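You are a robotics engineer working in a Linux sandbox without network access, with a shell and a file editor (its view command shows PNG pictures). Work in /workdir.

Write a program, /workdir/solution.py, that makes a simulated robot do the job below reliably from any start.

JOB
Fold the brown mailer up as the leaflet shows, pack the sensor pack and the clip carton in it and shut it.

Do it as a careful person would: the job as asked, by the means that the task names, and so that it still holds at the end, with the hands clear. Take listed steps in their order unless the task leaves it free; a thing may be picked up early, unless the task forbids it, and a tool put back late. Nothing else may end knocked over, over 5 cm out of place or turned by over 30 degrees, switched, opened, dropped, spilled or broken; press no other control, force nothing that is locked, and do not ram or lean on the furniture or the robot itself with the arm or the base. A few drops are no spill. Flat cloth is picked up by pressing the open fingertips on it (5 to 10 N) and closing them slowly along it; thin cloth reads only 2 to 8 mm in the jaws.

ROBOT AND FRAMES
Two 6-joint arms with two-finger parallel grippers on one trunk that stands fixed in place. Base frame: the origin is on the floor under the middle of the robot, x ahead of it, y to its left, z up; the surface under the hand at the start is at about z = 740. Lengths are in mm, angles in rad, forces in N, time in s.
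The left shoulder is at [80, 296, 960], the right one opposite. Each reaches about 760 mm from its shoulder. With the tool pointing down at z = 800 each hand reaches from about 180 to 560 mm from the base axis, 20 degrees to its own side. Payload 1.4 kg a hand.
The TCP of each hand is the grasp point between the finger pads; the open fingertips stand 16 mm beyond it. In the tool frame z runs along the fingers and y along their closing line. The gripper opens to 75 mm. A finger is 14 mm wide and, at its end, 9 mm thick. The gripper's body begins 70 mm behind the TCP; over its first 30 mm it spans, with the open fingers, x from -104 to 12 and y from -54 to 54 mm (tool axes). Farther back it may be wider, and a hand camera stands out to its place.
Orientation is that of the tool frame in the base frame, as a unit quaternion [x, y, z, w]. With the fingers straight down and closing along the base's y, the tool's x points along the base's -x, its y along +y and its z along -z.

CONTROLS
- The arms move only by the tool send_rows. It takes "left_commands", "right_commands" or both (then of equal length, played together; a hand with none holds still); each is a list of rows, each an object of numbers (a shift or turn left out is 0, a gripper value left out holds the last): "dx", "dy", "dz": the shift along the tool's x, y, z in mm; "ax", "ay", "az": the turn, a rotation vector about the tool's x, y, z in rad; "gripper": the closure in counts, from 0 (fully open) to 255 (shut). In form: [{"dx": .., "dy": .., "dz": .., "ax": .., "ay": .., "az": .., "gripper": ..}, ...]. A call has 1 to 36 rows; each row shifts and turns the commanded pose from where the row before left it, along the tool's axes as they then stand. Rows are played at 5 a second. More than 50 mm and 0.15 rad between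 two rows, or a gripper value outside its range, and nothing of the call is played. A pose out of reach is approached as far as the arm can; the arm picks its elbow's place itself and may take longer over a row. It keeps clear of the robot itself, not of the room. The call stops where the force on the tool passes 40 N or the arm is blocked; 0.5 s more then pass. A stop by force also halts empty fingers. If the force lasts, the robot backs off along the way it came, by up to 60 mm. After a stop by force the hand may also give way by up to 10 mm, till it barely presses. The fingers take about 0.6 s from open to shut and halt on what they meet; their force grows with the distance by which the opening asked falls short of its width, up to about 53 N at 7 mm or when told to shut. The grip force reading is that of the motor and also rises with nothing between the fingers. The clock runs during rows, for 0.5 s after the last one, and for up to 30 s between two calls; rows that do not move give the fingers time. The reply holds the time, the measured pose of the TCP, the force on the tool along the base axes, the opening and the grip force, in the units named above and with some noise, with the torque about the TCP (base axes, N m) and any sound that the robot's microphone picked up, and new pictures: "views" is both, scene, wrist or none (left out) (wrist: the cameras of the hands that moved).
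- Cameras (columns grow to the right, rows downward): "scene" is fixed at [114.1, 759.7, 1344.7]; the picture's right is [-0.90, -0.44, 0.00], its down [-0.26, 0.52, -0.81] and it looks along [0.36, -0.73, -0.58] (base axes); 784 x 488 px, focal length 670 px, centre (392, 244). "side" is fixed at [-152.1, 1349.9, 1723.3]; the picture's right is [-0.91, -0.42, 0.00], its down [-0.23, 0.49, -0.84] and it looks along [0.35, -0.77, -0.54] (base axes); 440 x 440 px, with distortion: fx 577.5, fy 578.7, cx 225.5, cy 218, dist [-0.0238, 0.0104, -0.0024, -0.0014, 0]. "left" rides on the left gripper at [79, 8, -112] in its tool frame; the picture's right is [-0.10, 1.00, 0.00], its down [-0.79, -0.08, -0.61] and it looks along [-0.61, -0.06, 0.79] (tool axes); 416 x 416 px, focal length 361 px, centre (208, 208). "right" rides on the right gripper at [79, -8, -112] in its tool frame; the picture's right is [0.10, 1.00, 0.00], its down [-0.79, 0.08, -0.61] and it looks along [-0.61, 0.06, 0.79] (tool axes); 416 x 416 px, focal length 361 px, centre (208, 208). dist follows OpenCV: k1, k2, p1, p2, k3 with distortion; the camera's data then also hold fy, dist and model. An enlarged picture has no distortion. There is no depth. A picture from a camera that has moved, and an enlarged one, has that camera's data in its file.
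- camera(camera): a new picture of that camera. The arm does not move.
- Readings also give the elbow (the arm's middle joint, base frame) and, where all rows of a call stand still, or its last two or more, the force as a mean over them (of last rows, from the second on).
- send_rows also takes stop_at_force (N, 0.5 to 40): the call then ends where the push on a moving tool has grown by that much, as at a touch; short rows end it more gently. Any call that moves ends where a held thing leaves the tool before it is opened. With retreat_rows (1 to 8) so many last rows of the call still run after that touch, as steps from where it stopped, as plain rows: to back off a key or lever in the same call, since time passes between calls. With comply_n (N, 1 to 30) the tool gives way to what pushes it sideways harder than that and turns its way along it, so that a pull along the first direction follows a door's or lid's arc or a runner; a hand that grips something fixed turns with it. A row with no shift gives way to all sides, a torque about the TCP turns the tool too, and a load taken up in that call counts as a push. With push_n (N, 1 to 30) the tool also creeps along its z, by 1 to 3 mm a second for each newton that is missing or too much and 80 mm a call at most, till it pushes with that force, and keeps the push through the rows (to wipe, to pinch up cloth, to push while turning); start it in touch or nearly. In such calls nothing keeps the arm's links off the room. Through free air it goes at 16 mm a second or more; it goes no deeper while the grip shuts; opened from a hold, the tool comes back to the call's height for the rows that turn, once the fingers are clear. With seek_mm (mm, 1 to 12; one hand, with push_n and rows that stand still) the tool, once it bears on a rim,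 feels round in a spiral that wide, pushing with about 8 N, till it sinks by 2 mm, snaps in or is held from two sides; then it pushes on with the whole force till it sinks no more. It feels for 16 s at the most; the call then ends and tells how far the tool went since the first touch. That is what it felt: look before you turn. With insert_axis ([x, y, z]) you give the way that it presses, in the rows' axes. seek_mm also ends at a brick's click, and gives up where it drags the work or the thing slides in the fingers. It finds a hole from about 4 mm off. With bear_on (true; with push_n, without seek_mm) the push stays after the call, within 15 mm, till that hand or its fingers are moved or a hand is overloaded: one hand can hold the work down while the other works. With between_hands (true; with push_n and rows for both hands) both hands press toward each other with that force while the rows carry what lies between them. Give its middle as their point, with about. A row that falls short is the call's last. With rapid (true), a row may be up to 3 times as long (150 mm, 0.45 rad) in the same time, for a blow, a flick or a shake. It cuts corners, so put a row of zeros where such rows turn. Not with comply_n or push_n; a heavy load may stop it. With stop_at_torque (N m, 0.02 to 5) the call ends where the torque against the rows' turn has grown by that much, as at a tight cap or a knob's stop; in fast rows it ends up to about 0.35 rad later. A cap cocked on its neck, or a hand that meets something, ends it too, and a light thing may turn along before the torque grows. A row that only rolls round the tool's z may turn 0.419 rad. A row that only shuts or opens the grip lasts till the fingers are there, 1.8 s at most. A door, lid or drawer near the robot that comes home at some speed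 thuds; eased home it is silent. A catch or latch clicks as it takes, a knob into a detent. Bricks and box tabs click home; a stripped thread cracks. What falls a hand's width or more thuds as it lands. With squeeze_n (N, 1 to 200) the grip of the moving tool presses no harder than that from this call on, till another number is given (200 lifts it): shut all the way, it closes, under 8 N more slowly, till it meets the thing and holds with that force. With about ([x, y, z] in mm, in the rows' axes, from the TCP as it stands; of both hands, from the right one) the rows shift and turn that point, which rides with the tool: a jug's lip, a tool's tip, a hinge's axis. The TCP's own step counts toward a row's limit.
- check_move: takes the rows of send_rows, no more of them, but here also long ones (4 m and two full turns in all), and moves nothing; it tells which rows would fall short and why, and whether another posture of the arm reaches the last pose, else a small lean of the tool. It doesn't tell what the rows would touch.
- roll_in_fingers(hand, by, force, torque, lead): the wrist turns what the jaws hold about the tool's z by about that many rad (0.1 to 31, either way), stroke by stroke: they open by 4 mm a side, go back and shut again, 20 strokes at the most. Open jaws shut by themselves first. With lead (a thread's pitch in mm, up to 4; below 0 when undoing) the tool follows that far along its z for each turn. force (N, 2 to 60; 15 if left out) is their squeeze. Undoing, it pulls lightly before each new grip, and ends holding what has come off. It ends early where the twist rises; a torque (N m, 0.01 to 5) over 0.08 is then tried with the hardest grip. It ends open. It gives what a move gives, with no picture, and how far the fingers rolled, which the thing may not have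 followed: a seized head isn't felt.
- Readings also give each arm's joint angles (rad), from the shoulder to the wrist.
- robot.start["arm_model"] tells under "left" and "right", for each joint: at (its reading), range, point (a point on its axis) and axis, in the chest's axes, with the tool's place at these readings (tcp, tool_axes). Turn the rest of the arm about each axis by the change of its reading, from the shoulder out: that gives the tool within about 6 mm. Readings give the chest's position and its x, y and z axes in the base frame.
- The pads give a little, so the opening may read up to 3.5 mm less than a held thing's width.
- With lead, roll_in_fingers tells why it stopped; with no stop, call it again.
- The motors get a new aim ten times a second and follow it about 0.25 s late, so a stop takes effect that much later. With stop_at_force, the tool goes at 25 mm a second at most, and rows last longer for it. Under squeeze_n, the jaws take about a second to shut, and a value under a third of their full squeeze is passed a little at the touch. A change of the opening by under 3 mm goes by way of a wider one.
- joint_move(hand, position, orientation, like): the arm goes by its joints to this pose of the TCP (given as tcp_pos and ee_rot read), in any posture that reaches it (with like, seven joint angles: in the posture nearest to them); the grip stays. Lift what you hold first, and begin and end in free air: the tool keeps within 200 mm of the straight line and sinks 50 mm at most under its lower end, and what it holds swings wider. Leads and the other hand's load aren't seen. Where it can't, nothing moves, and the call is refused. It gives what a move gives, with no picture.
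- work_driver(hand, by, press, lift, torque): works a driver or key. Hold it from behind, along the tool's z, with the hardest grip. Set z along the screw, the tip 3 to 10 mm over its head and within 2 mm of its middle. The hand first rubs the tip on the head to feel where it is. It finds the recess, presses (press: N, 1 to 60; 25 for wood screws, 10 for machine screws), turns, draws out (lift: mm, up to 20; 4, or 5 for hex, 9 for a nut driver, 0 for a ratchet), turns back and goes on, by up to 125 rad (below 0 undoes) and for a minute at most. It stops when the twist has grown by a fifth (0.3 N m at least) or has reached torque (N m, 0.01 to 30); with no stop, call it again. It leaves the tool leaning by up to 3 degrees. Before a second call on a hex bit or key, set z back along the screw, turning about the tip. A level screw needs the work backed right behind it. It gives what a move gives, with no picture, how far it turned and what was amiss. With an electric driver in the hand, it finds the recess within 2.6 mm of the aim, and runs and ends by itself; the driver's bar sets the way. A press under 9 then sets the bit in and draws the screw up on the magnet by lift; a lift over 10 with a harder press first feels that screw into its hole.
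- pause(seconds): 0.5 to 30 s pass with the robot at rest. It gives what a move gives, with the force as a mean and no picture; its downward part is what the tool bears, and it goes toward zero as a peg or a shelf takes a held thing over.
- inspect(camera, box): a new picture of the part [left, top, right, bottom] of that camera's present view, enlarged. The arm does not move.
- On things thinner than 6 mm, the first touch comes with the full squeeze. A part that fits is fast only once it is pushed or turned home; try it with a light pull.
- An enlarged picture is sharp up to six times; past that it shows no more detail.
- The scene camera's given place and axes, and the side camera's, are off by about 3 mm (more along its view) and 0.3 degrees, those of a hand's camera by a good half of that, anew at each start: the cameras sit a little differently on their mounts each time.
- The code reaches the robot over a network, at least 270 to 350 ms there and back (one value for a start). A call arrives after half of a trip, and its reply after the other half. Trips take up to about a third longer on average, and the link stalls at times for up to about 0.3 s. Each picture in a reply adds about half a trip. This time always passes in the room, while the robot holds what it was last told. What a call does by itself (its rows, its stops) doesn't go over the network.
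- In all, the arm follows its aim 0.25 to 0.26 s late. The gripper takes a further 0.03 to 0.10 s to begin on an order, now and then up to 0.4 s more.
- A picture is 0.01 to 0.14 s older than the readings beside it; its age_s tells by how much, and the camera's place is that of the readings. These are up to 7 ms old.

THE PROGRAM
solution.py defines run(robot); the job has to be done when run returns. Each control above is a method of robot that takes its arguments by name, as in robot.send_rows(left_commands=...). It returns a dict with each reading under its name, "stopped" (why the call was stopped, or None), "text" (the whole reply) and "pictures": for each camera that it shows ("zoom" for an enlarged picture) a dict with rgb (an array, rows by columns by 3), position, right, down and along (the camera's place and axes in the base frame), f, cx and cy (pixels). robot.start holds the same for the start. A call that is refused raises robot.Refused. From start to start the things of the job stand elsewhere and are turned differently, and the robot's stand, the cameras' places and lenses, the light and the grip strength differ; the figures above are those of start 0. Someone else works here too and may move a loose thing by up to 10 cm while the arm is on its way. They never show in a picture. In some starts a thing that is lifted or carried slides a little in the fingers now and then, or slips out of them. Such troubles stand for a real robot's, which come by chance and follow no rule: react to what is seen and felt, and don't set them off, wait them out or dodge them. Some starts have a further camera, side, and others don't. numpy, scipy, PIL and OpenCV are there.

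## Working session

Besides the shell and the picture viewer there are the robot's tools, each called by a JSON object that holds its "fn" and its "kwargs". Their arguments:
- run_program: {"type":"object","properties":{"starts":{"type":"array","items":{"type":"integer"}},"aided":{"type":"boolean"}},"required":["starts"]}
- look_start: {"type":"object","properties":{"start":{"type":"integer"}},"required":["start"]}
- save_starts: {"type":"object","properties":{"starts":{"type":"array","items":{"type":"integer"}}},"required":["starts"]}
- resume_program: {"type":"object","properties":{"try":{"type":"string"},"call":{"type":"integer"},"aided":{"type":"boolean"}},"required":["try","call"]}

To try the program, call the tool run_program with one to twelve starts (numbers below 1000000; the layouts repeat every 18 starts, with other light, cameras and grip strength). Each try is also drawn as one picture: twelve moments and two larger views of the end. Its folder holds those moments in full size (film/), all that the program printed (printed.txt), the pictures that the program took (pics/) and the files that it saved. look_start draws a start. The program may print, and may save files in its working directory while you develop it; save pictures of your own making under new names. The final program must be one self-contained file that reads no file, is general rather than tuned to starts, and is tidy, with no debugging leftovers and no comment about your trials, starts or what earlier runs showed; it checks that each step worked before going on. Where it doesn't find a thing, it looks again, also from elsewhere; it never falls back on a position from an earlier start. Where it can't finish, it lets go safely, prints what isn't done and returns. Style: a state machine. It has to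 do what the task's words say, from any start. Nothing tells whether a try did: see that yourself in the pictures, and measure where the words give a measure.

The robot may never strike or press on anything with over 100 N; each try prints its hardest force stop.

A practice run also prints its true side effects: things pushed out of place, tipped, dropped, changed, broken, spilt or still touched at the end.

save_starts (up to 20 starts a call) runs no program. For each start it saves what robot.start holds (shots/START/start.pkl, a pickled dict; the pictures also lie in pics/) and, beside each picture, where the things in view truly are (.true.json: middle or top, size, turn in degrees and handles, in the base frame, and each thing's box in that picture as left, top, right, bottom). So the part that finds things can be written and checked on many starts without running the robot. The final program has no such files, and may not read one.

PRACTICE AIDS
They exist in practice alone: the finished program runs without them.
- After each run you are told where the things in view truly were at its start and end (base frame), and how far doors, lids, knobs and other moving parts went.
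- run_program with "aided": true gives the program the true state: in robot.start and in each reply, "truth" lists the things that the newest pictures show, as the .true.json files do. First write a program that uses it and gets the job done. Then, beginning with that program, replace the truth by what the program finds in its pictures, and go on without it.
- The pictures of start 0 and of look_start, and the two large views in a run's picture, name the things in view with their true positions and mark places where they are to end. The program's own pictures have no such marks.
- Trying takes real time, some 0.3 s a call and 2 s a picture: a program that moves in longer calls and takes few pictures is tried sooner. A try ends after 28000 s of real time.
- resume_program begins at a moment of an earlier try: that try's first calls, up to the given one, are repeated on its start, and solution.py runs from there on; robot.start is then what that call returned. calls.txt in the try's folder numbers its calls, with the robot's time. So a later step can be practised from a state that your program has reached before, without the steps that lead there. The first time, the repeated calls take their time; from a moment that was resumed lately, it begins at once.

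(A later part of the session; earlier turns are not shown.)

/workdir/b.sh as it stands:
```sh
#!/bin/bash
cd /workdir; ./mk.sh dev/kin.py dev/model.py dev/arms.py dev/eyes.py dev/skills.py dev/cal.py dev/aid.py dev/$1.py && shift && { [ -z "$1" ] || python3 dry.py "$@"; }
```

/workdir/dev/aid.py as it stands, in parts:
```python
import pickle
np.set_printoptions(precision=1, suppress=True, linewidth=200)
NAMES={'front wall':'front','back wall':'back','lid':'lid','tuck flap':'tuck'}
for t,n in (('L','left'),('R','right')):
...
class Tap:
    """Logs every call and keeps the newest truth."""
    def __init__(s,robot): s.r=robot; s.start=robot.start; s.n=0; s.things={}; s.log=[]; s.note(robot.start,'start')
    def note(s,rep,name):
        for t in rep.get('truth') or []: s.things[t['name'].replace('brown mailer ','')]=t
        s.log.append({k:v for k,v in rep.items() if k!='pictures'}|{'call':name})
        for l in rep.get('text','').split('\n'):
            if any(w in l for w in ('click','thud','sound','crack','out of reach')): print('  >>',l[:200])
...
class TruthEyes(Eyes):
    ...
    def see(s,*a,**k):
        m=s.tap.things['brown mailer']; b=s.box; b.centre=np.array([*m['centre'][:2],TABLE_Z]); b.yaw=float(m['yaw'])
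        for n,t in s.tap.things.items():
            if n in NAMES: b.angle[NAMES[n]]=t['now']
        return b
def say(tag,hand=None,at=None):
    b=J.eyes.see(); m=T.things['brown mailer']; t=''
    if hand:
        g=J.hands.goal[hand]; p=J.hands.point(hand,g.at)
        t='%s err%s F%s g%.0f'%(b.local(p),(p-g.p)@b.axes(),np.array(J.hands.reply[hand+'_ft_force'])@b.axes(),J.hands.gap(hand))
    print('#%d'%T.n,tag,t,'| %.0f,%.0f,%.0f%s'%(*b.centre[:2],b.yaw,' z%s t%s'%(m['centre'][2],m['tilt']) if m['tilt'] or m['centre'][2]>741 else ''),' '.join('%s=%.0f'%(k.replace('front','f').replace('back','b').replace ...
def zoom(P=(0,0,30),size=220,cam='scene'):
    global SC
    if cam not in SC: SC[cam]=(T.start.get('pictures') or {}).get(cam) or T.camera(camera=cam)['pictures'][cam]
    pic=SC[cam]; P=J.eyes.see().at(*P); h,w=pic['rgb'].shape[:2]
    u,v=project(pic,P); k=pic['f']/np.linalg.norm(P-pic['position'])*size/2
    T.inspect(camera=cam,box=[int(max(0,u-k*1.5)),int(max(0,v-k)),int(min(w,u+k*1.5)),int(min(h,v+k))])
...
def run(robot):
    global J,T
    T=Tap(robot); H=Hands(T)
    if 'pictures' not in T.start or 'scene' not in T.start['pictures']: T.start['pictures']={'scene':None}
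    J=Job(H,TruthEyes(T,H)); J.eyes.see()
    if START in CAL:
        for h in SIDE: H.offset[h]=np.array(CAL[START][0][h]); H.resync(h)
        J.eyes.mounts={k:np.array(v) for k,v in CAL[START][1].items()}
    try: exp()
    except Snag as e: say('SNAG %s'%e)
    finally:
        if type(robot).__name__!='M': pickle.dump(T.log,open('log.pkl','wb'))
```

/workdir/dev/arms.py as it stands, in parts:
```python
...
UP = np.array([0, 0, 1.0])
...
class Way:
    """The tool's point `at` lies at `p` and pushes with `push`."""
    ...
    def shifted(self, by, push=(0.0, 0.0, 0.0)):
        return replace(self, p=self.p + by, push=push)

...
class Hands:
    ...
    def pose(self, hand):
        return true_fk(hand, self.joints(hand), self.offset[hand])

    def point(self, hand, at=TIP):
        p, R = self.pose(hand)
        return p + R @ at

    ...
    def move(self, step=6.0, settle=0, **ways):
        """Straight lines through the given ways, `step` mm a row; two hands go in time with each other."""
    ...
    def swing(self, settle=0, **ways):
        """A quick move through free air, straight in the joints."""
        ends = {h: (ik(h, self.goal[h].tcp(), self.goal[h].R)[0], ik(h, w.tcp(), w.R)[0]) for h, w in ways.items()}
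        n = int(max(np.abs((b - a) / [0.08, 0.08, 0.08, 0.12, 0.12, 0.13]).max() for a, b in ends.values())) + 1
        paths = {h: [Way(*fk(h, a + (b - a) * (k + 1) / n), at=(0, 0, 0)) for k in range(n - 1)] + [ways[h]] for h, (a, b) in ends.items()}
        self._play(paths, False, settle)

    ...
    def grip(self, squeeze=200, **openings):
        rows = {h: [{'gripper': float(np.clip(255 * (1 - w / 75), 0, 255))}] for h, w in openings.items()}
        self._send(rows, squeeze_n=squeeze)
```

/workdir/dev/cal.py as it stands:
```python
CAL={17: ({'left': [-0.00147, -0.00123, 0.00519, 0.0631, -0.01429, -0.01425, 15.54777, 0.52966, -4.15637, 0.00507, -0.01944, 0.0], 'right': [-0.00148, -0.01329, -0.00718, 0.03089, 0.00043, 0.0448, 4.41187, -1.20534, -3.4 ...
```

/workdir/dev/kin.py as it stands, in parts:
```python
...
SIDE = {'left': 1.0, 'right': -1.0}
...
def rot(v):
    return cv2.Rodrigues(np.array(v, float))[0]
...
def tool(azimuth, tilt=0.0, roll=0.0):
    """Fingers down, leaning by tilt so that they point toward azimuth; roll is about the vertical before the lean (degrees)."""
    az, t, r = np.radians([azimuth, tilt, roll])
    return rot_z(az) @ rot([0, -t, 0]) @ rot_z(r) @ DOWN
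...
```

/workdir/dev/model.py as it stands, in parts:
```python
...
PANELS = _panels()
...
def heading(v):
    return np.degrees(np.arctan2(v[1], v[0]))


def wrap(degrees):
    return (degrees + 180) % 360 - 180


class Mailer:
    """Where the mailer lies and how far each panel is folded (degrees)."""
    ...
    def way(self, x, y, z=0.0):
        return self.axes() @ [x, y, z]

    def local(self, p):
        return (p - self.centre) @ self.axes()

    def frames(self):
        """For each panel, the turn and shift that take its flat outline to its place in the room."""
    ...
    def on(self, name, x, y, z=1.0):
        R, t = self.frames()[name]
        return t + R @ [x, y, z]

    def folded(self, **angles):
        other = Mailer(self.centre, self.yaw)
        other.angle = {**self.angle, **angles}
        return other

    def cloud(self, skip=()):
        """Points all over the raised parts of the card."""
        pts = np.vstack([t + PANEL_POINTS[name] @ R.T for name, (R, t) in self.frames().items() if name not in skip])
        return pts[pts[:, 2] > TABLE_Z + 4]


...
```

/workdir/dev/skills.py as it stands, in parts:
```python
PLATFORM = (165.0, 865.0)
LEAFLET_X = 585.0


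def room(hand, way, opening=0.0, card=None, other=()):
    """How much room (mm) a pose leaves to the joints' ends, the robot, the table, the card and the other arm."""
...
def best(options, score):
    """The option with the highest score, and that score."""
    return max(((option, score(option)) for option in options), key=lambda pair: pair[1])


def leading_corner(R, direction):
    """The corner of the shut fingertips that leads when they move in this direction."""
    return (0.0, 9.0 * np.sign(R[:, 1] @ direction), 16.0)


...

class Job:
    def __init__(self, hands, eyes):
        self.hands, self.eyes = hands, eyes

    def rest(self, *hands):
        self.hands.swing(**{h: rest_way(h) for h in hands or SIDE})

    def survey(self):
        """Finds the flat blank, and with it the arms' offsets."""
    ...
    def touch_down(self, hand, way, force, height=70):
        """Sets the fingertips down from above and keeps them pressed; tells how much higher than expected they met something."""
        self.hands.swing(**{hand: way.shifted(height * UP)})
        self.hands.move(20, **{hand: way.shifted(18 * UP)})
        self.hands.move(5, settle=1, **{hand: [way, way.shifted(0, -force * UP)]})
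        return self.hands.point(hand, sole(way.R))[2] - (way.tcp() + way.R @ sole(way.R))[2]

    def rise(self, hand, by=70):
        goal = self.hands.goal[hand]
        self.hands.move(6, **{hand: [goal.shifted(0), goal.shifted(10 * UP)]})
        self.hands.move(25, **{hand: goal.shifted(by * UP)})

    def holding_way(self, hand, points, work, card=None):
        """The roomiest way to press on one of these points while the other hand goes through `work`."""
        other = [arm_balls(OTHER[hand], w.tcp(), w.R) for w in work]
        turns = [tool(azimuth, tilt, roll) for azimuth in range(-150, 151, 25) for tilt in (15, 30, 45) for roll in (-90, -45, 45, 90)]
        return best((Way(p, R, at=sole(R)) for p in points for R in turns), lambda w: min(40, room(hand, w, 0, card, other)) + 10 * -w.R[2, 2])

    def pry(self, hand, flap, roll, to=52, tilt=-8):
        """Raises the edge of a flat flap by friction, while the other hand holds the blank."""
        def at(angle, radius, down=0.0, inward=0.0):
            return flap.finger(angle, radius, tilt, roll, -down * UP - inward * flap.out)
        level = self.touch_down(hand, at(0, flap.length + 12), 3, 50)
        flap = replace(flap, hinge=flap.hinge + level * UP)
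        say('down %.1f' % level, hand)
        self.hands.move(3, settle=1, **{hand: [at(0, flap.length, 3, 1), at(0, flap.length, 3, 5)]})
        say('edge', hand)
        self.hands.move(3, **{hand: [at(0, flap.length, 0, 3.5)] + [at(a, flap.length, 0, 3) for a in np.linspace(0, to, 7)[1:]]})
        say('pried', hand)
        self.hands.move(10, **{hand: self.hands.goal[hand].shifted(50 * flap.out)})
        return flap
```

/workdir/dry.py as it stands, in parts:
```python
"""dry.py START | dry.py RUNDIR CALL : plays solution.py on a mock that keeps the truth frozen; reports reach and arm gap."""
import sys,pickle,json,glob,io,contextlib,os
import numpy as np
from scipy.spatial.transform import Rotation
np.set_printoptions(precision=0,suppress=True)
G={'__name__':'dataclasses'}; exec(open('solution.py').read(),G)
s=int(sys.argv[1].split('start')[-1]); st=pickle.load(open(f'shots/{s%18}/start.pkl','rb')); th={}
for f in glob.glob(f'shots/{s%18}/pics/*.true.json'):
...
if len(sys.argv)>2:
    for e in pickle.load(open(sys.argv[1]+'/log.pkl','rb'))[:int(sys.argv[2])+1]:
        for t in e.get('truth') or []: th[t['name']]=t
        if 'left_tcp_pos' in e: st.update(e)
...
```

{"fn": "run_program", "kwargs": {"starts": [17], "aided": true}}

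```text
start 17: the program ran to its end; ended at 78 s after 29 calls; force stops 0; side effects: none; picture: runs/025_start17/film.png
truly, at the start (base frame, mm): brown mailer middle [387.0, 68.0, 741.0], turned -149.0 degrees; sensor pack middle [382.0, 270.0, 748.0], turned -12.0 degrees; brown mailer inside top [389.0, 65.0, 742.0], turned -149.0 degrees; clip carton middle [284.0, -147.0, 748.0], turned -23.0 degrees; brown mailer front wall middle [344.0, 138.0, 741.0], turned to 0.0 degrees (shut 90.0, open 0.0); brown mailer right inner wall middle [236.0, -24.0, 741.0], turned to 0.0 degrees (shut 90.0, open 0.0); brown mailer right wall top middle [262.0, -8.0, 741.0], turned to 0.0 degrees (shut 90.0, open 0.0); brown mailer right front ear middle [254.0, 82.0, 741.0], turned to -0.0 degrees (shut 90.0, open 0.0); brown mailer right back ear middle [338.0, -56.0, 741.0], turned to 0.0 degrees (shut 90.0, open 0.0); brown mailer right outer wall middle [289.0, 8.0, 741.0], turned to -0.0 degrees (shut 90.0, open 0.0); brown mailer left front ear middle [436.0, 193.0, 741.0], turned to -0.0 degrees (shut 90.0, open 0.0); brown mailer right lid wing middle [389.0, -125.0, 741.0], turned to 0.0 degrees (shut 90.0, open 0.0); brown mailer back wall middle [430.0, -2.0, 741.0], turned to -0.0 degrees (shut 90.0, open 0.0); brown mailer left outer wall middle [485.0, 128.0, 741.0], turned to -0.0 degrees (shut 90.0, open 0.0); brown mailer lid middle [472.0, -72.0, 741.0], turned to -0.0 degrees (shut 90.0, open 0.0); brown mailer left wall top middle [512.0, 144.0, 741.0], turned to 0.0 degrees (shut 90.0, open 0.0)
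truly, at the end (base frame, mm): brown mailer middle [387.0, 68.0, 741.0], turned -149.0 degrees; sensor pack middle [382.0, 270.0, 748.0], turned -12.0 degrees; brown mailer inside top [389.0, 64.0, 742.0], turned -149.0 degrees; clip carton middle [284.0, -147.0, 748.0], turned -23.0 degrees; brown mailer left front ear middle [442.0, 177.0, 769.0], turned to -33.0 degrees (shut 90.0, open 0.0); brown mailer front wall middle [360.0, 112.0, 770.0], turned to 92.2 degrees (shut 90.0, open 0.0); brown mailer right lid wing middle [389.0, -125.0, 741.0], turned to -0.0 degrees (shut 90.0, open 0.0); brown mailer right front ear middle [266.0, 71.0, 769.0], turned to -35.5 degrees (shut 90.0, open 0.0); brown mailer right back ear middle [338.0, -57.0, 741.0], turned to 0.0 degrees (shut 90.0, open 0.0); brown mailer left outer wall middle [486.0, 127.0, 741.0], turned to 0.0 degrees (shut 90.0, open 0.0); brown mailer tuck flap middle [513.0, -139.0, 741.0], turned to 0.0 degrees (shut 90.0, open 0.0); brown mailer left wall top middle [512.0, 144.0, 741.0], turned to -0.0 degrees (shut 90.0, open 0.0); brown mailer left inner wall middle [539.0, 160.0, 741.0], turned to -0.0 degrees (shut 90.0, open 0.0); brown mailer lid middle [473.0, -72.0, 741.0], turned to -0.0 degrees (shut 90.0, open 0.0); brown mailer right inner wall middle [236.0, -24.0, 741.0], turned to -0.0 degrees (shut 90.0, open 0.0); brown mailer right wall top middle [262.0, -8.0, 741.0], turned to -0.0 degrees (shut 90.0, open 0.0)
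truly, parts that move: brown mailer front wall turns from 90 (shut) to 0 (open) degrees: 0 at the start, 0 to 160.9 on the way, 92.2 at the end; brown mailer right inner wall turns from 90 (shut) to 0 (open) degrees: 0 at the start, 0 to 0 on the way, -0 at the end; brown mailer right wall top turns from 90 (shut) to 0 (open) degrees: 0 at the start, 0 to 0 on the way, -0 at the end; brown mailer right front ear turns from 90 (shut) to 0 (open) degrees: -0 at the start, -69.7 to -0 on the way, -35.5 at the end; brown mailer right back ear turns from 90 (shut) to 0 (open) degrees: 0 at the start, 0 to 0 on the way, 0 at the end; brown mailer right outer wall turns from 90 (shut) to 0 (open) degrees: -0 at the start, -0 to 0.1 on the way, 0 at the end; brown mailer left front ear turns from 90 (shut) to 0 (open) degrees: -0 at the start, -64.6 to -0 on the way, -33 at the end; brown mailer right lid wing turns from 90 (shut) to 0 (open) degrees: 0 at the start, 0 to 0 on the way, -0 at the end
90 39.543018780779676 48.22017845422576 [ 0.1  0.5 -0.9]
#5 hold [-41.5  44.4   1.7] err[-1.5 -0.6 -0.3] F[-0.9  1.2 13.3] g0 | 387,68,-149 
#8 down -1.1 [ -38.7 -125.1   -1.1] err[ 1.3 -1.6 -1.1] F[-0.7  0.4  6.2] g0 | 387,68,-149 
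#9 edge [ -37.7 -110.9   -1. ] err[2.3 0.6 0.1] F[ 0.8 -5.3  2.8] g0 | 387,68,-149 
#10 pried [-37.9 -97.6  45.9] err[ 2.1 -8.4  1.3] F[ 1.3 -6.8  0.9] g0 | 387,68,-149 z746.0 t5 f=36 b=5
#11 rel  | 387,68,-149 f=13
#13 low [ -40.4 -124.    12.1] err[-0.4  0.2 -0.5] F[ 0.2 -0.7  0.8] g0 | 387,68,-149 f=13
#14 under [ -39.9 -106.     8.7] err[ 0.1 -6.3 -3.4] F[ 2.1 -3.6  3.2] g0 | 387,68,-149 f=14
#15 90 [-33.3 -70.8  29.5] err[  6.7 -17.3 -11.4] F[ 1.5 -4.1  1. ] g0 | 387,68,-149 z742.0 t1 f=60
#17 120 [-34.6 -37.6  33.2] err[ 5.4 -6.1 -3.8] F[ 0.7 -2.5  2.1] g0 | 387,68,-149 f=117
#18 rel  | 387,68,-149 f=61
#19 150 [-40.3 -22.8  23.7] err[-0.3 -7.4  2.8] F[-0.4 -4.4  4.6] g0 | 387,68,-149 f=144 feR=-11 feL=-11
#20 rel  | 387,68,-149 f=76
#21 178 [-39.9 -22.4  16.8] err[  0.1 -12.8  16.3] F[ -0.5 -12.7  15. ] g0 | 387,68,-149 f=155 feR=-44 feL=-44
#22 press [-40.7 -20.4  15.5] err[ -0.7 -10.9   7.1] F[-1.2 -6.8 11.9] g0 | 387,68,-149 f=161 feR=-70 feL=-65
#24 rel  | 387,68,-149 f=92 feR=-36 feL=-33
#28 end  | 387,68,-149 f=92 feR=-36 feL=-33
```

```bash
cd /workdir
python3 - <<'E'
s=open('dev/skills.py').read()
a=s.index("def leading_corner"); b=s.index("class Job")
s=s[:a]+'''def support(R, direction):
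    """The point of the shut fingertips that leads when they move in this direction."""
    x, y, _ = np.tanh(8 * (direction @ R))
    return np.array([7 * x, 9 * y, 16.0])


def sole(R):
    return support(R, -UP)


class Flap:
    """A panel turning on its crease, seen in the section that lies `along` mm from the middle of the crease."""

    def __init__(self, box, name, along=0.0, length=None):
        parent, hinge, axis, outline = PANELS[name]
        R, t = box.frames()[parent]
        out = np.cross(UP, axis)
        span = outline[np.abs((outline - hinge[:2]) @ out[:2]) < 1] @ np.abs(axis[:2])
        self.name, self.hinge = name, t + R @ (hinge + np.abs(axis) * (span.mean() + along))
        self.out, self.up = R @ out, R[:, 2]
        self.length = length or ((outline - hinge[:2]) @ out[:2]).max()
        self.moment = CREASE_MOMENT * np.ptp(span)

    def ray(self, angle):
        return np.cos(np.radians(angle)) * self.out + np.sin(np.radians(angle)) * self.up

    def turn(self, tilt, roll=90, skew=0):
        """The tool with the flat of its fingers toward the crease, leaning away from it by tilt and along it by skew."""
        return rot(np.radians(skew) * self.out) @ tool(heading(-self.out), tilt, roll)

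    def face(self, R, angle, radius, load=1.0):
        """The fingertips on the panel's outer face; while it is flatter than the fingers, its edge lies on their flat."""
        normal = self.ray(angle + 90)
        if normal @ R[:, 2] < 0:
            at = support(R, -self.out) - (self.length - radius) * UP
            return Way(self.hinge + self.length * self.ray(angle), R, load * self.moment / self.length * normal, at)
        at = support(R, normal - 0.5 * self.out * (angle < 90))
        return Way(self.hinge + radius * self.ray(angle) - normal, R, load * self.moment / radius * normal, at)

    def arc(self, R, start, end, radius, load=1.0):
        angles = np.linspace(start, end, int(abs(end - start) / 12) + 2)
        return [self.face(R, a, radius, load * (i > 0)) for i, a in enumerate(angles)]

    def edge(self, R, angle, beyond=0.0, down=0.0, inward=0.0):
        """The fingertips against the panel's free edge."""
        push = -down * UP - inward * self.ray(angle) + min(1, angle / 8) * self.moment / self.length * self.ray(angle + 90)
        return Way(self.hinge + (self.length + beyond) * self.ray(angle) - UP, R, push, support(R, -self.out))


'''+s[b:]
s=s.replace("LEAFLET_X = 585.0","LEAFLET_X = 585.0\nCREASE_MOMENT = 0.75")
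a=s.index("    def pry(self")
s=s[:a]+'''    def pry(self, hand, flap, R, to, preload):
        """Raises the edge of a flat flap by friction, while the other hand holds the blank."""
        level = self.touch_down(hand, flap.edge(R, 0, 12), 3, 50)
        flap.hinge = flap.hinge + level * UP
        self.hands.move(3, settle=1, **{hand: [flap.edge(R, 0, 0, 3, 1), flap.edge(R, 0, 0, 3, 5)]})
        say('edge %.1f' % level, hand)
        self.hands.move(2, **{hand: [flap.edge(R, 0, 0, 0, preload), flap.edge(R, 500 / flap.length, 0, 0, preload)]})
        self.hands.move(flap.length / 15, **{hand: [flap.edge(R, a, 0, 0, preload) for a in np.linspace(12, to, 5)]})
        say('pried', hand)
        self.hands.move(10, **{hand: self.hands.goal[hand].shifted(0.8 * flap.length ** 0.5 * 8 * flap.out)})

    def carry(self, hand, goal, roll):
        """Takes the mailer by its front wall and sets it down at the goal's pose."""
        box = self.eyes.see()
        def grasp(b, height=0.0):
            return Way(b.at(40 * np.sign(b.way(1, 0)[1]) * SIDE[hand], -53.5, 32 + height), tool(b.yaw + roll))
        x = box.local(grasp(box).p)[0]
        def grasp(b, height=0.0):
            return Way(b.at(x, -53.5, 32 + height), tool(b.yaw + roll))
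        self.hands.grip(**{hand: 45})
        self.hands.swing(**{hand: grasp(box, 70)})
        self.hands.move(12, settle=1, **{hand: grasp(box)})
        self.hands.grip(30, **{hand: 0})
        say('pinched', hand)
        turn = wrap(goal.yaw - box.yaw)
        path = [grasp(Mailer(box.centre + u * (goal.centre - box.centre), box.yaw + u * turn), 3) for u in np.linspace(0, 1, 8)]
        self.hands.move(12, settle=2, **{hand: path + [grasp(goal)]})
        say('carried', hand)
        self.hands.grip(**{hand: 30})
        self.rise(hand)
        self.hands.grip(**{hand: 0})
'''
open('dev/skills.py','w').write(s)
E
cat > dev/x3.py <<'E'
START=17
def exp():
    H=J.hands; H.grip(left=0,right=0); J.rest()
    b=J.eyes.see()
    f=Flap(b,'front',-40)
    work=lambda roll:[f.edge(f.turn(-8,roll),0,12),f.edge(f.turn(-8,roll),50)]+f.arc(f.turn(35,roll),20,110,42)[::3]
    roll,sc=best((90,-90),lambda r:min(room('left',w) for w in work(r)))
    hold,sh=J.holding_way('right',[b.at(x,y,2) for y in (-10,0) for x in (0,30,60)],work(roll)); print(roll,sc,sh,hold.R[:,2])
    J.touch_down('right',hold,11); say('hold','right')
    J.pry('left',f,f.turn(-8,roll),52,3); say('rel')
    R=f.turn(35,roll); a=J.eyes.see().angle['front']; w=f.face(R,a,40,0)
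    H.move(10,left=w.shifted(30*f.out+15*UP)); H.move(5,left=w.shifted(8*f.out))
    H.move(4,settle=1,left=f.arc(R,a,100,40)); say('100','left')
    H.move(8,left=f.face(R,50,44,0).shifted(15*f.out)); say('rel')
    J.rise('right')
    R=f.turn(25,roll)
    hold,sh=J.holding_way('right',[b.at(x,y,2) for y in (35,45) for x in (0,30,60)],f.arc(R,100,160,44)[::3]); J.touch_down('right',hold,6)
    a=J.eyes.see().angle['front']
    H.move(5,left=f.face(f.turn(40,roll),a,46,0)); 
    H.move(5,settle=2,left=f.arc(f.turn(40,roll),a,90,46)+f.arc(R,100,160,46)[1:]); say(160,'left')
    H.move(8,settle=2,left=f.arc(R,160,75,46,0)); say('rel')
    J.rise('left'); J.rise('right'); J.rest(); say('end')
    g=Mailer((380,20),180)
    roll,sc=best((90,-90),lambda r:min(room('left',Way(m.at(0,-53,32),tool(m.yaw+r))) for m in (b,g)))
    J.carry('left',g,roll); J.rest(); say('end'); zoom()
E
./b.sh x3 17
```

```text
dry ok
```

{"fn": "run_program", "kwargs": {"starts": [17], "aided": true}}

```text
start 17: the program ran to its end; ended at 97 s after 40 calls; force stops 0; side effects: none; picture: runs/026_start17/film.png
truly, at the start (base frame, mm): brown mailer middle [387.0, 68.0, 741.0], turned -149.0 degrees; sensor pack middle [382.0, 270.0, 748.0], turned -12.0 degrees; brown mailer inside top [389.0, 65.0, 742.0], turned -149.0 degrees; clip carton middle [284.0, -147.0, 748.0], turned -23.0 degrees; brown mailer front wall middle [344.0, 138.0, 741.0], turned to 0.0 degrees (shut 90.0, open 0.0); brown mailer right inner wall middle [236.0, -24.0, 741.0], turned to 0.0 degrees (shut 90.0, open 0.0); brown mailer right wall top middle [262.0, -8.0, 741.0], turned to 0.0 degrees (shut 90.0, open 0.0); brown mailer right front ear middle [254.0, 82.0, 741.0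], turned to -0.0 degrees (shut 90.0, open 0.0); brown mailer right back ear middle [338.0, -56.0, 741.0], turned to 0.0 degrees (shut 90.0, open 0.0); brown mailer right outer wall middle [289.0, 8.0, 741.0], turned to -0.0 degrees (shut 90.0, open 0.0); brown mailer left front ear middle [436.0, 193.0, 741.0], turned to -0.0 degrees (shut 90.0, open 0.0); brown mailer right lid wing middle [389.0, -125.0, 741.0], turned to 0.0 degrees (shut 90.0, open 0.0); brown mailer back wall middle [430.0, -2.0, 741.0], turned to -0.0 degrees (shut 90.0, open 0.0); brown mailer left outer wall middle [485.0, 128.0, 741.0], turned to -0.0 degrees (shut 90.0, open 0.0); brown mailer lid middle [472.0, -72.0, 741.0], turned to -0.0 degrees (shut 90.0, open 0.0); brown mailer left wall top middle [512.0, 144.0, 741.0], turned to 0.0 degrees (shut 90.0, open 0.0)
truly, at the end (base frame, mm): brown mailer middle [388.0, 67.0, 741.0], turned -150.0 degrees; sensor pack middle [310.0, 270.0, 748.0], turned -12.0 degrees; brown mailer inside top [390.0, 64.0, 742.0], turned -150.0 degrees; clip carton middle [284.0, -147.0, 748.0], turned -23.0 degrees; brown mailer left front ear middle [446.0, 177.0, 766.0], turned to -10.1 degrees (shut 90.0, open 0.0); brown mailer front wall middle [356.0, 120.0, 768.0], turned to 73.1 degrees (shut 90.0, open 0.0); brown mailer right lid wing middle [386.0, -126.0, 741.0], turned to 0.0 degrees (shut 90.0, open 0.0); brown mailer right front ear middle [263.0, 69.0, 766.0], turned to -10.1 degrees (shut 90.0, open 0.0); brown mailer right back ear middle [337.0, -57.0, 741.0], turned to 0.0 degrees (shut 90.0, open 0.0); brown mailer tuck flap middle [510.0, -142.0, 741.0], turned to 0.0 degrees (shut 90.0, open 0.0); brown mailer left outer wall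 middle [487.0, 125.0, 741.0], turned to 0.0 degrees (shut 90.0, open 0.0); brown mailer left wall top middle [514.0, 141.0, 741.0], turned to -0.0 degrees (shut 90.0, open 0.0); brown mailer left inner wall middle [540.0, 157.0, 741.0], turned to -0.0 degrees (shut 90.0, open 0.0); brown mailer lid middle [471.0, -74.0, 741.0], turned to 0.1 degrees (shut 90.0, open 0.0); brown mailer right inner wall middle [235.0, -23.0, 741.0], turned to -0.0 degrees (shut 90.0, open 0.0); brown mailer right wall top middle [262.0, -7.0, 741.0], turned to -0.0 degrees (shut 90.0, open 0.0)
truly, parts that move: brown mailer front wall turns from 90 (shut) to 0 (open) degrees: 0 at the start, 0 to 149.1 on the way, 73.1 at the end; brown mailer right inner wall turns from 90 (shut) to 0 (open) degrees: 0 at the start, 0 to 0 on the way, -0 at the end; brown mailer right wall top turns from 90 (shut) to 0 (open) degrees: 0 at the start, 0 to 0 on the way, -0 at the end; brown mailer right front ear turns from 90 (shut) to 0 (open) degrees: -0 at the start, -26.3 to -0 on the way, -10.1 at the end; brown mailer right back ear turns from 90 (shut) to 0 (open) degrees: 0 at the start, 0 to 0 on the way, 0 at the end; brown mailer right outer wall turns from 90 (shut) to 0 (open) degrees: -0 at the start, -0 to -0 on the way, 0 at the end; brown mailer left front ear turns from 90 (shut) to 0 (open) degrees: -0 at the start, -26.3 to -0 on the way, -10.1 at the end; brown mailer right lid wing turns from 90 (shut) to 0 (open) degrees: 0 at the start, 0 to 0 on the way, 0 at the end
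90 39.567048720254206 49.65925826289068 [ 0.1  0.2 -1. ]
#5 hold [ 58.6 -11.2   2.1] err[-1.4 -1.2  0.1] F[-3.   0.2 11.3] g0 | 387,68,-149 
#9 edge -1.0 [ -37.  -111.7   -1. ] err[ 3.  -0.4 -0.1] F[ 1.1 -5.2  3.4] g0 | 387,68,-149 
#11 pried [-36.8 -89.6  45. ] err[ 2.3 -0.   0.5] F[ 0.5 -3.8  0.8] g0 | 388,68,-149 f=51
#12 rel  | 388,68,-149 f=22
#15 100 [-37.8 -43.9  44.2] err[1.9 5.  4.6] F[ 0.8 -1.9  1.7] g0 | 388,67,-149 f=103
#16 rel  | 388,67,-149 f=52
#23 160 [-38.5 -25.1  20.3] err[  0.9 -12.4   3.6] F[ 0.1 -4.6  5.5] g0 | 388,67,-150 f=149 feR=-26 feL=-26
#24 rel  | 388,67,-150 f=81 feR=-10 feL=-10
#29 end  | 388,67,-150 f=81 feR=-10 feL=-10
#33 pinched [-37.9 -55.7  28.8] err[ 2.1 -2.2 -3.2] F[ 1.4 -1.   0.1] g0 | 388,67,-150 f=73 feR=-10 feL=-10
#34 carried [-29.6   9.1  32. ] err[ 1.4 -1.2 -0. ] F[ 0.5 -1.4 -0.7] g0 | 388,67,-150 f=73 feR=-10 feL=-10
#39 end  | 388,67,-150 f=73 feR=-10 feL=-10
```

```bash
cd /workdir && python3 - <<'E'
s=open('dev/skills.py').read()
s=s.replace('''        def grasp(b, height=0.0):
            return Way(b.at(40 * np.sign(b.way(1, 0)[1]) * SIDE[hand], -53.5, 32 + height), tool(b.yaw + roll))
        x = box.local(grasp(box).p)[0]
''','''        x = 35
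''')
s=s.replace('''    def turn(self''','''    def angle_at(self, point):
        d = point - self.hinge
        return np.degrees(np.arctan2(d @ self.up, d @ self.out) + 1 / np.hypot(d @ self.up, d @ self.out))

    def turn(self''')
open('dev/skills.py','w').write(s)
E
cat > dev/x4.py <<'E'
START=17
def exp():
    H=J.hands
    b=J.eyes.see()
    g=Mailer((400,30),180)
    roll,sc=best((0,180),lambda r:min(room('left',Way(m.at(0,-53,32),tool(m.yaw+r))) for m in (b,g)))
    J.carry('left',g,roll); J.rest(); say('end')
    b=J.eyes.see()
    f=Flap(b,'back',0,214.8)
    work=lambda roll:[f.edge(f.turn(-8,roll),0,12),f.edge(f.turn(-8,roll),40)]+f.arc(f.turn(35,roll),15,155,195)[::2]
    roll,sc=best((90,-90),lambda r:min(room('right',w) for w in work(r)))
    card=np.vstack([b.folded(back=a).cloud() for a in range(30,160,15)])
    hold,sh=J.holding_way('left',[b.at(x,y,2) for y in (0,30) for x in (-146,146)],work(roll),card); print(roll,sc,sh,hold.R[:,2],b.local(hold.p))
    J.touch_down('left',hold,10); say('hold','left')
    J.pry('right',f,f.turn(-8,roll),35,2); say('rel'); zoom(size=350)
E
./b.sh x4 runs/026_start17 29
```

```text
!!path 12 left -1 body -3 [254.8 -25.9 791.6]
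!!path 13 left -1 body -19 [230.    7.9 741. ]
!!path 20 right -0.03 [ 528.  -171.3  861.8] [ 18.8  74.   14.   89.5  96.3 -14.1]
```

{"fn": "resume_program", "kwargs": {"try": "runs/026_start17", "call": 29, "aided": true}}

```text
start 17: the program ran to its end; ended at 104 s after 13 calls; force stops 0; side effects: none; picture: runs/027_start17/film.png
truly, at the start (base frame, mm): brown mailer middle [387.0, 68.0, 741.0], turned -149.0 degrees; sensor pack middle [382.0, 270.0, 748.0], turned -12.0 degrees; brown mailer inside top [389.0, 65.0, 742.0], turned -149.0 degrees; clip carton middle [284.0, -147.0, 748.0], turned -23.0 degrees; brown mailer front wall middle [344.0, 138.0, 741.0], turned to 0.0 degrees (shut 90.0, open 0.0); brown mailer right inner wall middle [236.0, -24.0, 741.0], turned to 0.0 degrees (shut 90.0, open 0.0); brown mailer right wall top middle [262.0, -8.0, 741.0], turned to 0.0 degrees (shut 90.0, open 0.0); brown mailer right front ear middle [254.0, 82.0, 741.0], turned to -0.0 degrees (shut 90.0, open 0.0); brown mailer right back ear middle [338.0, -56.0, 741.0], turned to 0.0 degrees (shut 90.0, open 0.0); brown mailer right outer wall middle [289.0, 8.0, 741.0], turned to -0.0 degrees (shut 90.0, open 0.0); brown mailer left front ear middle [436.0, 193.0, 741.0], turned to -0.0 degrees (shut 90.0, open 0.0); brown mailer right lid wing middle [389.0, -125.0, 741.0], turned to 0.0 degrees (shut 90.0, open 0.0); brown mailer back wall middle [430.0, -2.0, 741.0], turned to -0.0 degrees (shut 90.0, open 0.0); brown mailer left outer wall middle [485.0, 128.0, 741.0], turned to -0.0 degrees (shut 90.0, open 0.0); brown mailer lid middle [472.0, -72.0, 741.0], turned to -0.0 degrees (shut 90.0, open 0.0); brown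 mailer left wall top middle [512.0, 144.0, 741.0], turned to 0.0 degrees (shut 90.0, open 0.0)
truly, at the end (base frame, mm): brown mailer middle [403.0, 31.0, 741.0], turned -179.0 degrees; sensor pack middle [310.0, 270.0, 748.0], turned -12.0 degrees; brown mailer inside top [403.0, 27.0, 742.0], turned -179.0 degrees; clip carton middle [237.0, -150.0, 748.0], turned -8.0 degrees; brown mailer right wall top middle [257.0, 30.0, 741.0], turned to 0.1 degrees (shut 90.0, open 0.0); brown mailer right outer wall middle [288.0, 30.0, 741.0], turned to 0.2 degrees (shut 90.0, open 0.0); brown mailer right inner wall middle [226.0, 29.0, 741.0], turned to 0.1 degrees (shut 90.0, open 0.0); brown mailer right front ear middle [296.0, 92.0, 767.0], turned to -10.5 degrees (shut 90.0, open 0.0); brown mailer right back ear middle [297.0, -51.0, 741.0], turned to 0.4 degrees (shut 90.0, open 0.0); brown mailer front wall middle [402.0, 90.0, 769.0], turned to 80.4 degrees (shut 90.0, open 0.0); brown mailer back wall middle [404.0, -51.0, 741.0], turned to 0.0 degrees (shut 90.0, open 0.0); brown mailer right lid wing middle [306.0, -135.0, 741.0], turned to 0.4 degrees (shut 90.0, open 0.0); brown mailer lid middle [405.0, -133.0, 741.0], turned to 0.1 degrees (shut 90.0, open 0.0); brown mailer left front ear middle [509.0, 95.0, 767.0], turned to -10.5 degrees (shut 90.0, open 0.0); brown mailer left outer wall middle [518.0, 33.0, 741.0], turned to 0.0 degrees (shut 90.0, open 0.0); brown mailer left back ear middle [511.0, -48.0, 741.0], turned to 0.0 degrees (shut 90.0, open 0.0)
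truly, parts that move: brown mailer front wall turns from 90 (shut) to 0 (open) degrees: 0 at the start, 0 to 149.6 on the way, 80.4 at the end; brown mailer right inner wall turns from 90 (shut) to 0 (open) degrees: 0 at the start, 0 to 0.1 on the way, 0.1 at the end; brown mailer right wall top turns from 90 (shut) to 0 (open) degrees: 0 at the start, 0 to 0.1 on the way, 0.1 at the end; brown mailer right front ear turns from 90 (shut) to 0 (open) degrees: -0 at the start, -27 to 0.1 on the way, -10.5 at the end; brown mailer right back ear turns from 90 (shut) to 0 (open) degrees: 0 at the start, 0 to 0.4 on the way, 0.4 at the end; brown mailer right outer wall turns from 90 (shut) to 0 (open) degrees: -0 at the start, -0 to 0.2 on the way, 0.2 at the end; brown mailer left front ear turns from 90 (shut) to 0 (open) degrees: -0 at the start, -27 to -0 on the way, -10.5 at the end; brown mailer right lid wing turns from 90 (shut) to 0 (open) degrees: 0 at the start, 0 to 0.4 on the way, 0.4 at the end
#4 pinched [ 37.5 -52.9  31.5] err[ 2.9 -0.8 -0.5] F[0.7 0.5 0.5] g2 | 387,67,-150 f=91 feR=-10 feL=-10
#5 carried [ 37.9 -52.5  35.2] err[0.9 0.7 3.2] F[ 1.  -0.4  0.6] g2 | 403,31,-179 z743.0 t2 f=88 feR=-10 feL=-10
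#10 end  | 403,31,-179 f=80 feR=-10 feL=-10
-90 54.62841733672576 15.93965043764573 [ 0.3 -0.4 -0.9] [146.   0.   2.]
  >> left hand out of reach, approached as far as the arm can: row 3 (row 3: the arm would meet the robot's body; short by 5.0 mm and 0.0 rad)
#13 SNAG the arm was stopped: a pose was out of reach  | 403,31,-179 f=80 feR=-10 feL=-10
```

```bash
cd /workdir
cat > dev/x4.py <<'E'
START=17
def exp():
    H=J.hands; H.grip(left=0,right=0); J.rest()
    b=J.eyes.see()
    f=Flap(b,'back',30,214.8)
    def work(roll): return [f.edge(f.turn(-8,roll),0,12),f.edge(f.turn(-8,roll),35)]+f.arc(f.turn(25,roll),15,118,195)[::2]+f.arc(f.turn(25,roll),118,155,46)[::2]
    roll,sc=best((90,-90),lambda r:min(room('right',w) for w in work(r)))
    card=np.vstack([b.folded(back=a).cloud() for a in (90,120)])
    hold,sh=J.holding_way('left',[b.at(x,y,2) for y in (-15,0) for x in (-60,0,60)],work(roll)[:-2],card); print(roll,sc,sh,hold.R[:,2],b.local(hold.p))
    J.touch_down('left',hold,10); say('hold','left')
    J.pry('right',f,f.turn(-8,roll),35,2); say('rel'); zoom(size=350)
    R=f.turn(25,roll); b=J.eyes.see(); e=b.on('tuck',0,268.3); a=f.angle_at(e); w=f.face(R,a,190,0); print(a)
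    H.move(15,right=w.shifted(40*f.out+15*UP)); H.move(6,right=w.shifted(10*f.out))
    H.move(12,settle=1,right=f.arc(R,a,60,190)); say('60','right')
    H.move(12,settle=1,right=f.arc(R,60,118,190)[1:]); say('118','right'); zoom((0,0,80),350)
    def press(a,r): 
        w=f.face(R,a,r); w.push=w.push-0.7*f.moment/r*f.ray(a); return w
    H.move(8,settle=1,right=[press(118,r) for r in (150,110,80,60,48)]); say('slid','right')
    H.move(6,left=[hold.shifted(0),hold.shifted(10*UP)]); H.move(20,left=hold.shifted(10*UP-130*hold.R[:,2])); J.rest('left'); say('free','right')
    H.move(4,settle=2,right=[press(a,46) for a in (130,140,150,157)]); say(f.angle_at(H.point('right',H.goal['right'].at)),'right'); zoom(size=350)
    H.move(3,settle=2,right=H.goal['right'].shifted(0,-9*UP)); say(f.angle_at(H.point('right',H.goal['right'].at)),'right')
    H.move(6,settle=2,right=f.arc(R,155,100,46,0)+f.arc(f.turn(45,roll),85,75,46,0)); say('rel')
    H.move(15,right=H.goal['right'].shifted(80*f.out)); J.rise('right'); J.rest(); say('end'); zoom((0,0,80),350)
E
./b.sh x4 runs/027_start17 10; python3 - <<'E'
import re
print(open('/workdir/runs/027_start17/calls.txt').read()[-900:])
E
```

```text
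dry ok
1 1.3 s send_rows
2 4.8 s send_rows
3 9.2 s send_rows
4 10.6 s send_rows
5 13.6 s send_rows
6 16.1 s send_rows
7 17.1 s send_rows
8 19.4 s send_rows
9 22.0 s send_rows
10 24.1 s send_rows
11 27.7 s send_rows
12 29.4 s send_rows
13 31.7 s send_rows
14 33.7 s send_rows
15 38.5 s send_rows
16 40.8 s send_rows
17 42.9 s send_rows
18 44.3 s send_rows
19 46.7 s send_rows
20 48.1 s send_rows
21 50.5 s send_rows
22 52.2 s send_rows
23 58.4 s send_rows
24 63.1 s send_rows
25 64.6 s send_rows
26 65.9 s send_rows
27 68.0 s send_rows
28 69.5 s send_rows
29 72.5 s send_rows
30 74.0 s send_rows
31 76.9 s send_rows
32 79.3 s send_rows
33 82.5 s send_rows
34 85.7 s send_rows
35 87.0 s send_rows
36 88.5 s send_rows
37 89.9 s send_rows
38 91.1 s send_rows
39 93.9 s send_rows
40 101.0 s send_rows
41 102.5 s send_rows
42 104.0 s send_rows
```

```bash
cd /workdir && python3 - <<'E'
s=open('dev/aid.py').read()
s=s.replace("s.r=robot; s.start=robot.start; s.n=0; s.things={}; s.log=[]; s.note(robot.start,'start')","s.r=robot; s.start=robot.start; s.n=BASE; s.things=dict(STATE.get('things',{})); s.log=[]; s.H=None; s.note(robot.start,'start')")
s=s.replace("|{'call':name})","|{'call':name,'n':s.n,'state':s.H and {'things':dict(s.things),'hands':{h:[np.array(x,float).tolist() for x in (*s.H.command[h],s.H.lag[h],s.H.goal[h].p,s.H.goal[h].R,s.H.goal[h].push,s.H.goal[h].at)] for h in SIDE}}})")
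s=s.replace("    try: exp()","""    for h,v in STATE.get('hands',{}).items():
        v=[np.array(x) for x in v]; H.command[h]=tuple(v[:2]); H.lag[h]=v[2]; H.goal[h]=Way(*v[3:])
    T.H=H
    try: exp()""")
s=s.replace("import pickle\n","import pickle\nBASE=0; STATE={}\n")
open('dev/aid.py','w').write(s)
s=open('dry.py').read()
s=s.replace("""    for e in pickle.load(open(sys.argv[1]+'/log.pkl','rb'))[:int(sys.argv[2])+1]:
""","""    for e in pickle.load(open(sys.argv[1]+'/log.pkl','rb')):
        if e.get('n',0)>int(sys.argv[2]): break
""")
open('dry.py','w').write(s)
open('inj.py','w').write('''import sys,pickle
e=[e for e in pickle.load(open(sys.argv[1]+'/log.pkl','rb')) if e['n']==int(sys.argv[2])][0]
open('solution.py','a').write('\\nBASE=%s; STATE=%r\\n'%(sys.argv[2],e['state']))
''')
open('b.sh','w').write('''#!/bin/bash
cd /workdir; ./mk.sh dev/kin.py dev/model.py dev/arms.py dev/eyes.py dev/skills.py dev/cal.py dev/aid.py dev/$1.py && shift && { [ -z "$2" ] || python3 inj.py "$@"; } && { [ -z "$1" ] || python3 dry.py "$@"; }
''')
import pickle
L=pickle.load(open('runs/027_start17/log.pkl','rb'))
for i,e in enumerate(L): e['n']=29+i; e['state']={}
pickle.dump(L,open('runs/027_start17/log.pkl','wb'))
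E
./b.sh x4 runs/027_start17 39
```

```text
dry ok
```

{"fn": "resume_program", "kwargs": {"try": "runs/027_start17", "call": 39, "aided": true}}

```text
start 17: the program ran to its end; ended at 169 s after 32 calls; force stops 0; side effects: none; picture: runs/028_start17/film.png
truly, at the start (base frame, mm): brown mailer middle [387.0, 68.0, 741.0], turned -149.0 degrees; sensor pack middle [382.0, 270.0, 748.0], turned -12.0 degrees; brown mailer inside top [389.0, 65.0, 742.0], turned -149.0 degrees; clip carton middle [284.0, -147.0, 748.0], turned -23.0 degrees; brown mailer front wall middle [344.0, 138.0, 741.0], turned to 0.0 degrees (shut 90.0, open 0.0); brown mailer right inner wall middle [236.0, -24.0, 741.0], turned to 0.0 degrees (shut 90.0, open 0.0); brown mailer right wall top middle [262.0, -8.0, 741.0], turned to 0.0 degrees (shut 90.0, open 0.0); brown mailer right front ear middle [254.0, 82.0, 741.0], turned to -0.0 degrees (shut 90.0, open 0.0); brown mailer right back ear middle [338.0, -56.0, 741.0], turned to 0.0 degrees (shut 90.0, open 0.0); brown mailer right outer wall middle [289.0, 8.0, 741.0], turned to -0.0 degrees (shut 90.0, open 0.0); brown mailer left front ear middle [436.0, 193.0, 741.0], turned to -0.0 degrees (shut 90.0, open 0.0); brown mailer right lid wing middle [389.0, -125.0, 741.0], turned to 0.0 degrees (shut 90.0, open 0.0); brown mailer back wall middle [430.0, -2.0, 741.0], turned to -0.0 degrees (shut 90.0, open 0.0); brown mailer left outer wall middle [485.0, 128.0, 741.0], turned to -0.0 degrees (shut 90.0, open 0.0); brown mailer lid middle [472.0, -72.0, 741.0], turned to -0.0 degrees (shut 90.0, open 0.0); brown mailer left wall top middle [512.0, 144.0, 741.0], turned to 0.0 degrees (shut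 90.0, open 0.0)
truly, at the end (base frame, mm): brown mailer middle [403.0, 32.0, 741.0], turned -179.0 degrees; sensor pack middle [310.0, 270.0, 748.0], turned -12.0 degrees; brown mailer inside top [404.0, 28.0, 742.0], turned -179.0 degrees; clip carton middle [238.0, -151.0, 748.0], turned -7.0 degrees; brown mailer tuck flap middle [408.0, -210.0, 741.0], turned to 0.8 degrees (shut 90.0, open 0.0); brown mailer right lid wing middle [307.0, -135.0, 741.0], turned to 0.5 degrees (shut 90.0, open 0.0); brown mailer right front ear middle [296.0, 97.0, 765.0], turned to -7.0 degrees (shut 90.0, open 0.0); brown mailer lid middle [406.0, -132.0, 741.0], turned to -0.0 degrees (shut 90.0, open 0.0); brown mailer front wall middle [402.0, 97.0, 767.0], turned to 66.3 degrees (shut 90.0, open 0.0); brown mailer right back ear middle [298.0, -51.0, 741.0], turned to 0.2 degrees (shut 90.0, open 0.0); brown mailer left lid wing middle [506.0, -131.0, 741.0], turned to 0.2 degrees (shut 90.0, open 0.0); brown mailer back wall middle [405.0, -51.0, 741.0], turned to 0.0 degrees (shut 90.0, open 0.0); brown mailer left front ear middle [509.0, 102.0, 765.0], turned to -9.2 degrees (shut 90.0, open 0.0); brown mailer right outer wall middle [289.0, 30.0, 741.0], turned to 0.2 degrees (shut 90.0, open 0.0); brown mailer right wall top middle [257.0, 29.0, 741.0], turned to -0.0 degrees (shut 90.0, open 0.0); brown mailer right inner wall middle [226.0, 29.0, 741.0], turned to 0.0 degrees (shut 90.0, open 0.0)
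truly, parts that move: brown mailer front wall turns from 90 (shut) to 0 (open) degrees: 0 at the start, 0 to 90.5 on the way, 66.3 at the end; brown mailer right inner wall turns from 90 (shut) to 0 (open) degrees: 0 at the start, 0 to 0 on the way, 0 at the end; brown mailer right wall top turns from 90 (shut) to 0 (open) degrees: 0 at the start, 0 to 0 on the way, -0 at the end; brown mailer right front ear turns from 90 (shut) to 0 (open) degrees: -0 at the start, -10.5 to -0 on the way, -7 at the end; brown mailer right back ear turns from 90 (shut) to 0 (open) degrees: 0 at the start, 0 to 0.2 on the way, 0.2 at the end; brown mailer right outer wall turns from 90 (shut) to 0 (open) degrees: -0 at the start, -0 to 0.2 on the way, 0.2 at the end; brown mailer left front ear turns from 90 (shut) to 0 (open) degrees: -0 at the start, -10.5 to -0 on the way, -9.2 at the end; brown mailer right lid wing turns from 90 (shut) to 0 (open) degrees: 0 at the start, 0 to 0.5 on the way, 0.5 at the end
-90 54.62841733672576 13.142357906478646 [ 0.1 -0.5 -0.9] [-60. -15.   2.]
#44 hold [-58.7 -26.1   0.3] err[  1.3 -12.1  -1.7] F[-1.8 -1.7 10.4] g0 | 403,33,-179 f=61 feR=-9 feL=-9
#48 edge 0.0 [ 34.  266.7   0.2] err[ 3.9 -3.6  0.2] F[2.1 5.5 3.2] g0 | 403,34,-179 f=59 feR=-7 feL=-7
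#50 pried [ 27.5 223.7 122.6] err[-2.5 -7.8 -0.6] F[ 1.2  0.9 -0.7] g0 | 403,34,-179 f=59 feR=-7 feL=-7
#51 rel  | 403,34,-179 f=59 feR=-7 feL=-7
0.6781732496286956
#56 60 [ 29.9 161.  189.6] err[-0.1 -1.9  2.5] F[-0.9 -0.3 -1. ] g0 | 403,34,-179 f=59 feR=-7 feL=-6
#57 118 [ 31.2 -35.  167.2] err[ 1.2 -2.2 -2. ] F[ 3.6  3.3 -0.2] g0 | 403,34,-179 f=59 feR=-6 feL=-6
#59 slid [35.8 37.5 34.3] err[ 5.7  3.6 -9.6] F[-1.8 -2.2 -0.7] g0 | 403,34,-179 f=59 feR=-6 feL=-6
#62 free [36.9 35.3 33.9] err[  5.9   3.5 -10. ] F[0.2 0.7 1. ] g0 | 404,32,-179 f=64 feR=-7 feL=-9
#63 173.97153201752658 [38.1 26.4  4.9] err[  7.1  14.9 -15. ] F[0.9 0.8 0.3] g0 | 404,32,-179 f=64 feR=-7 feL=-9
#65 176.32213210130791 [37.1 26.4  3.8] err[  6.1  14.9 -16.2] F[-1.3  0.2  4.8] g0 | 404,32,-179 f=66 feR=-7 feL=-9
#66 rel  | 403,32,-179 f=66 feR=-7 feL=-9
#70 end  | 403,32,-179 f=66 feR=-7 feL=-9
```

```bash
cd /workdir && cat > dev/x5.py <<'E'
START=17
def exp():
    H=J.hands; H.grip(left=0,right=0); J.rest()
    b=J.eyes.see()
    f=Flap(b,'back',30,214.8); roll=-90
    def work(roll): return [f.edge(f.turn(-8,roll),0,12),f.edge(f.turn(-8,roll),35)]
    card=np.vstack([b.folded(back=a).cloud() for a in (90,)])
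    hold,sh=J.holding_way('left',[b.at(x,y,2) for y in (5,) for x in (-60,0,60)],work(roll),card); print(roll,sc if 0 else '',sh,hold.R[:,2],b.local(hold.p))
    J.touch_down('left',hold,10); say('hold','left')
    R=f.turn(-8,roll)
    lv=J.touch_down('right',f.edge(R,0,12),3,50); f.hinge=f.hinge+lv*UP; say(lv,'right')
    H.move(3,settle=1,right=[f.edge(R,0,0,3,1)]); say('a','right')
    H.move(3,settle=1,right=[f.edge(R,0,0,3,5)]); say('b','right')
    H.move(2,settle=1,right=[f.edge(R,0,0,0,3.5)]); say('c','right')
    for a in (1,2,4,8,15,25,35):
        H.move(2 if a<5 else 8,settle=1,right=[f.edge(R,a,0,0,3)]); say(a,'right')
    H.move(10,right=H.goal['right'].shifted(80*f.out)); say('rel')
E
./b.sh x5 runs/027_start17 39
```

```text
dry ok
```

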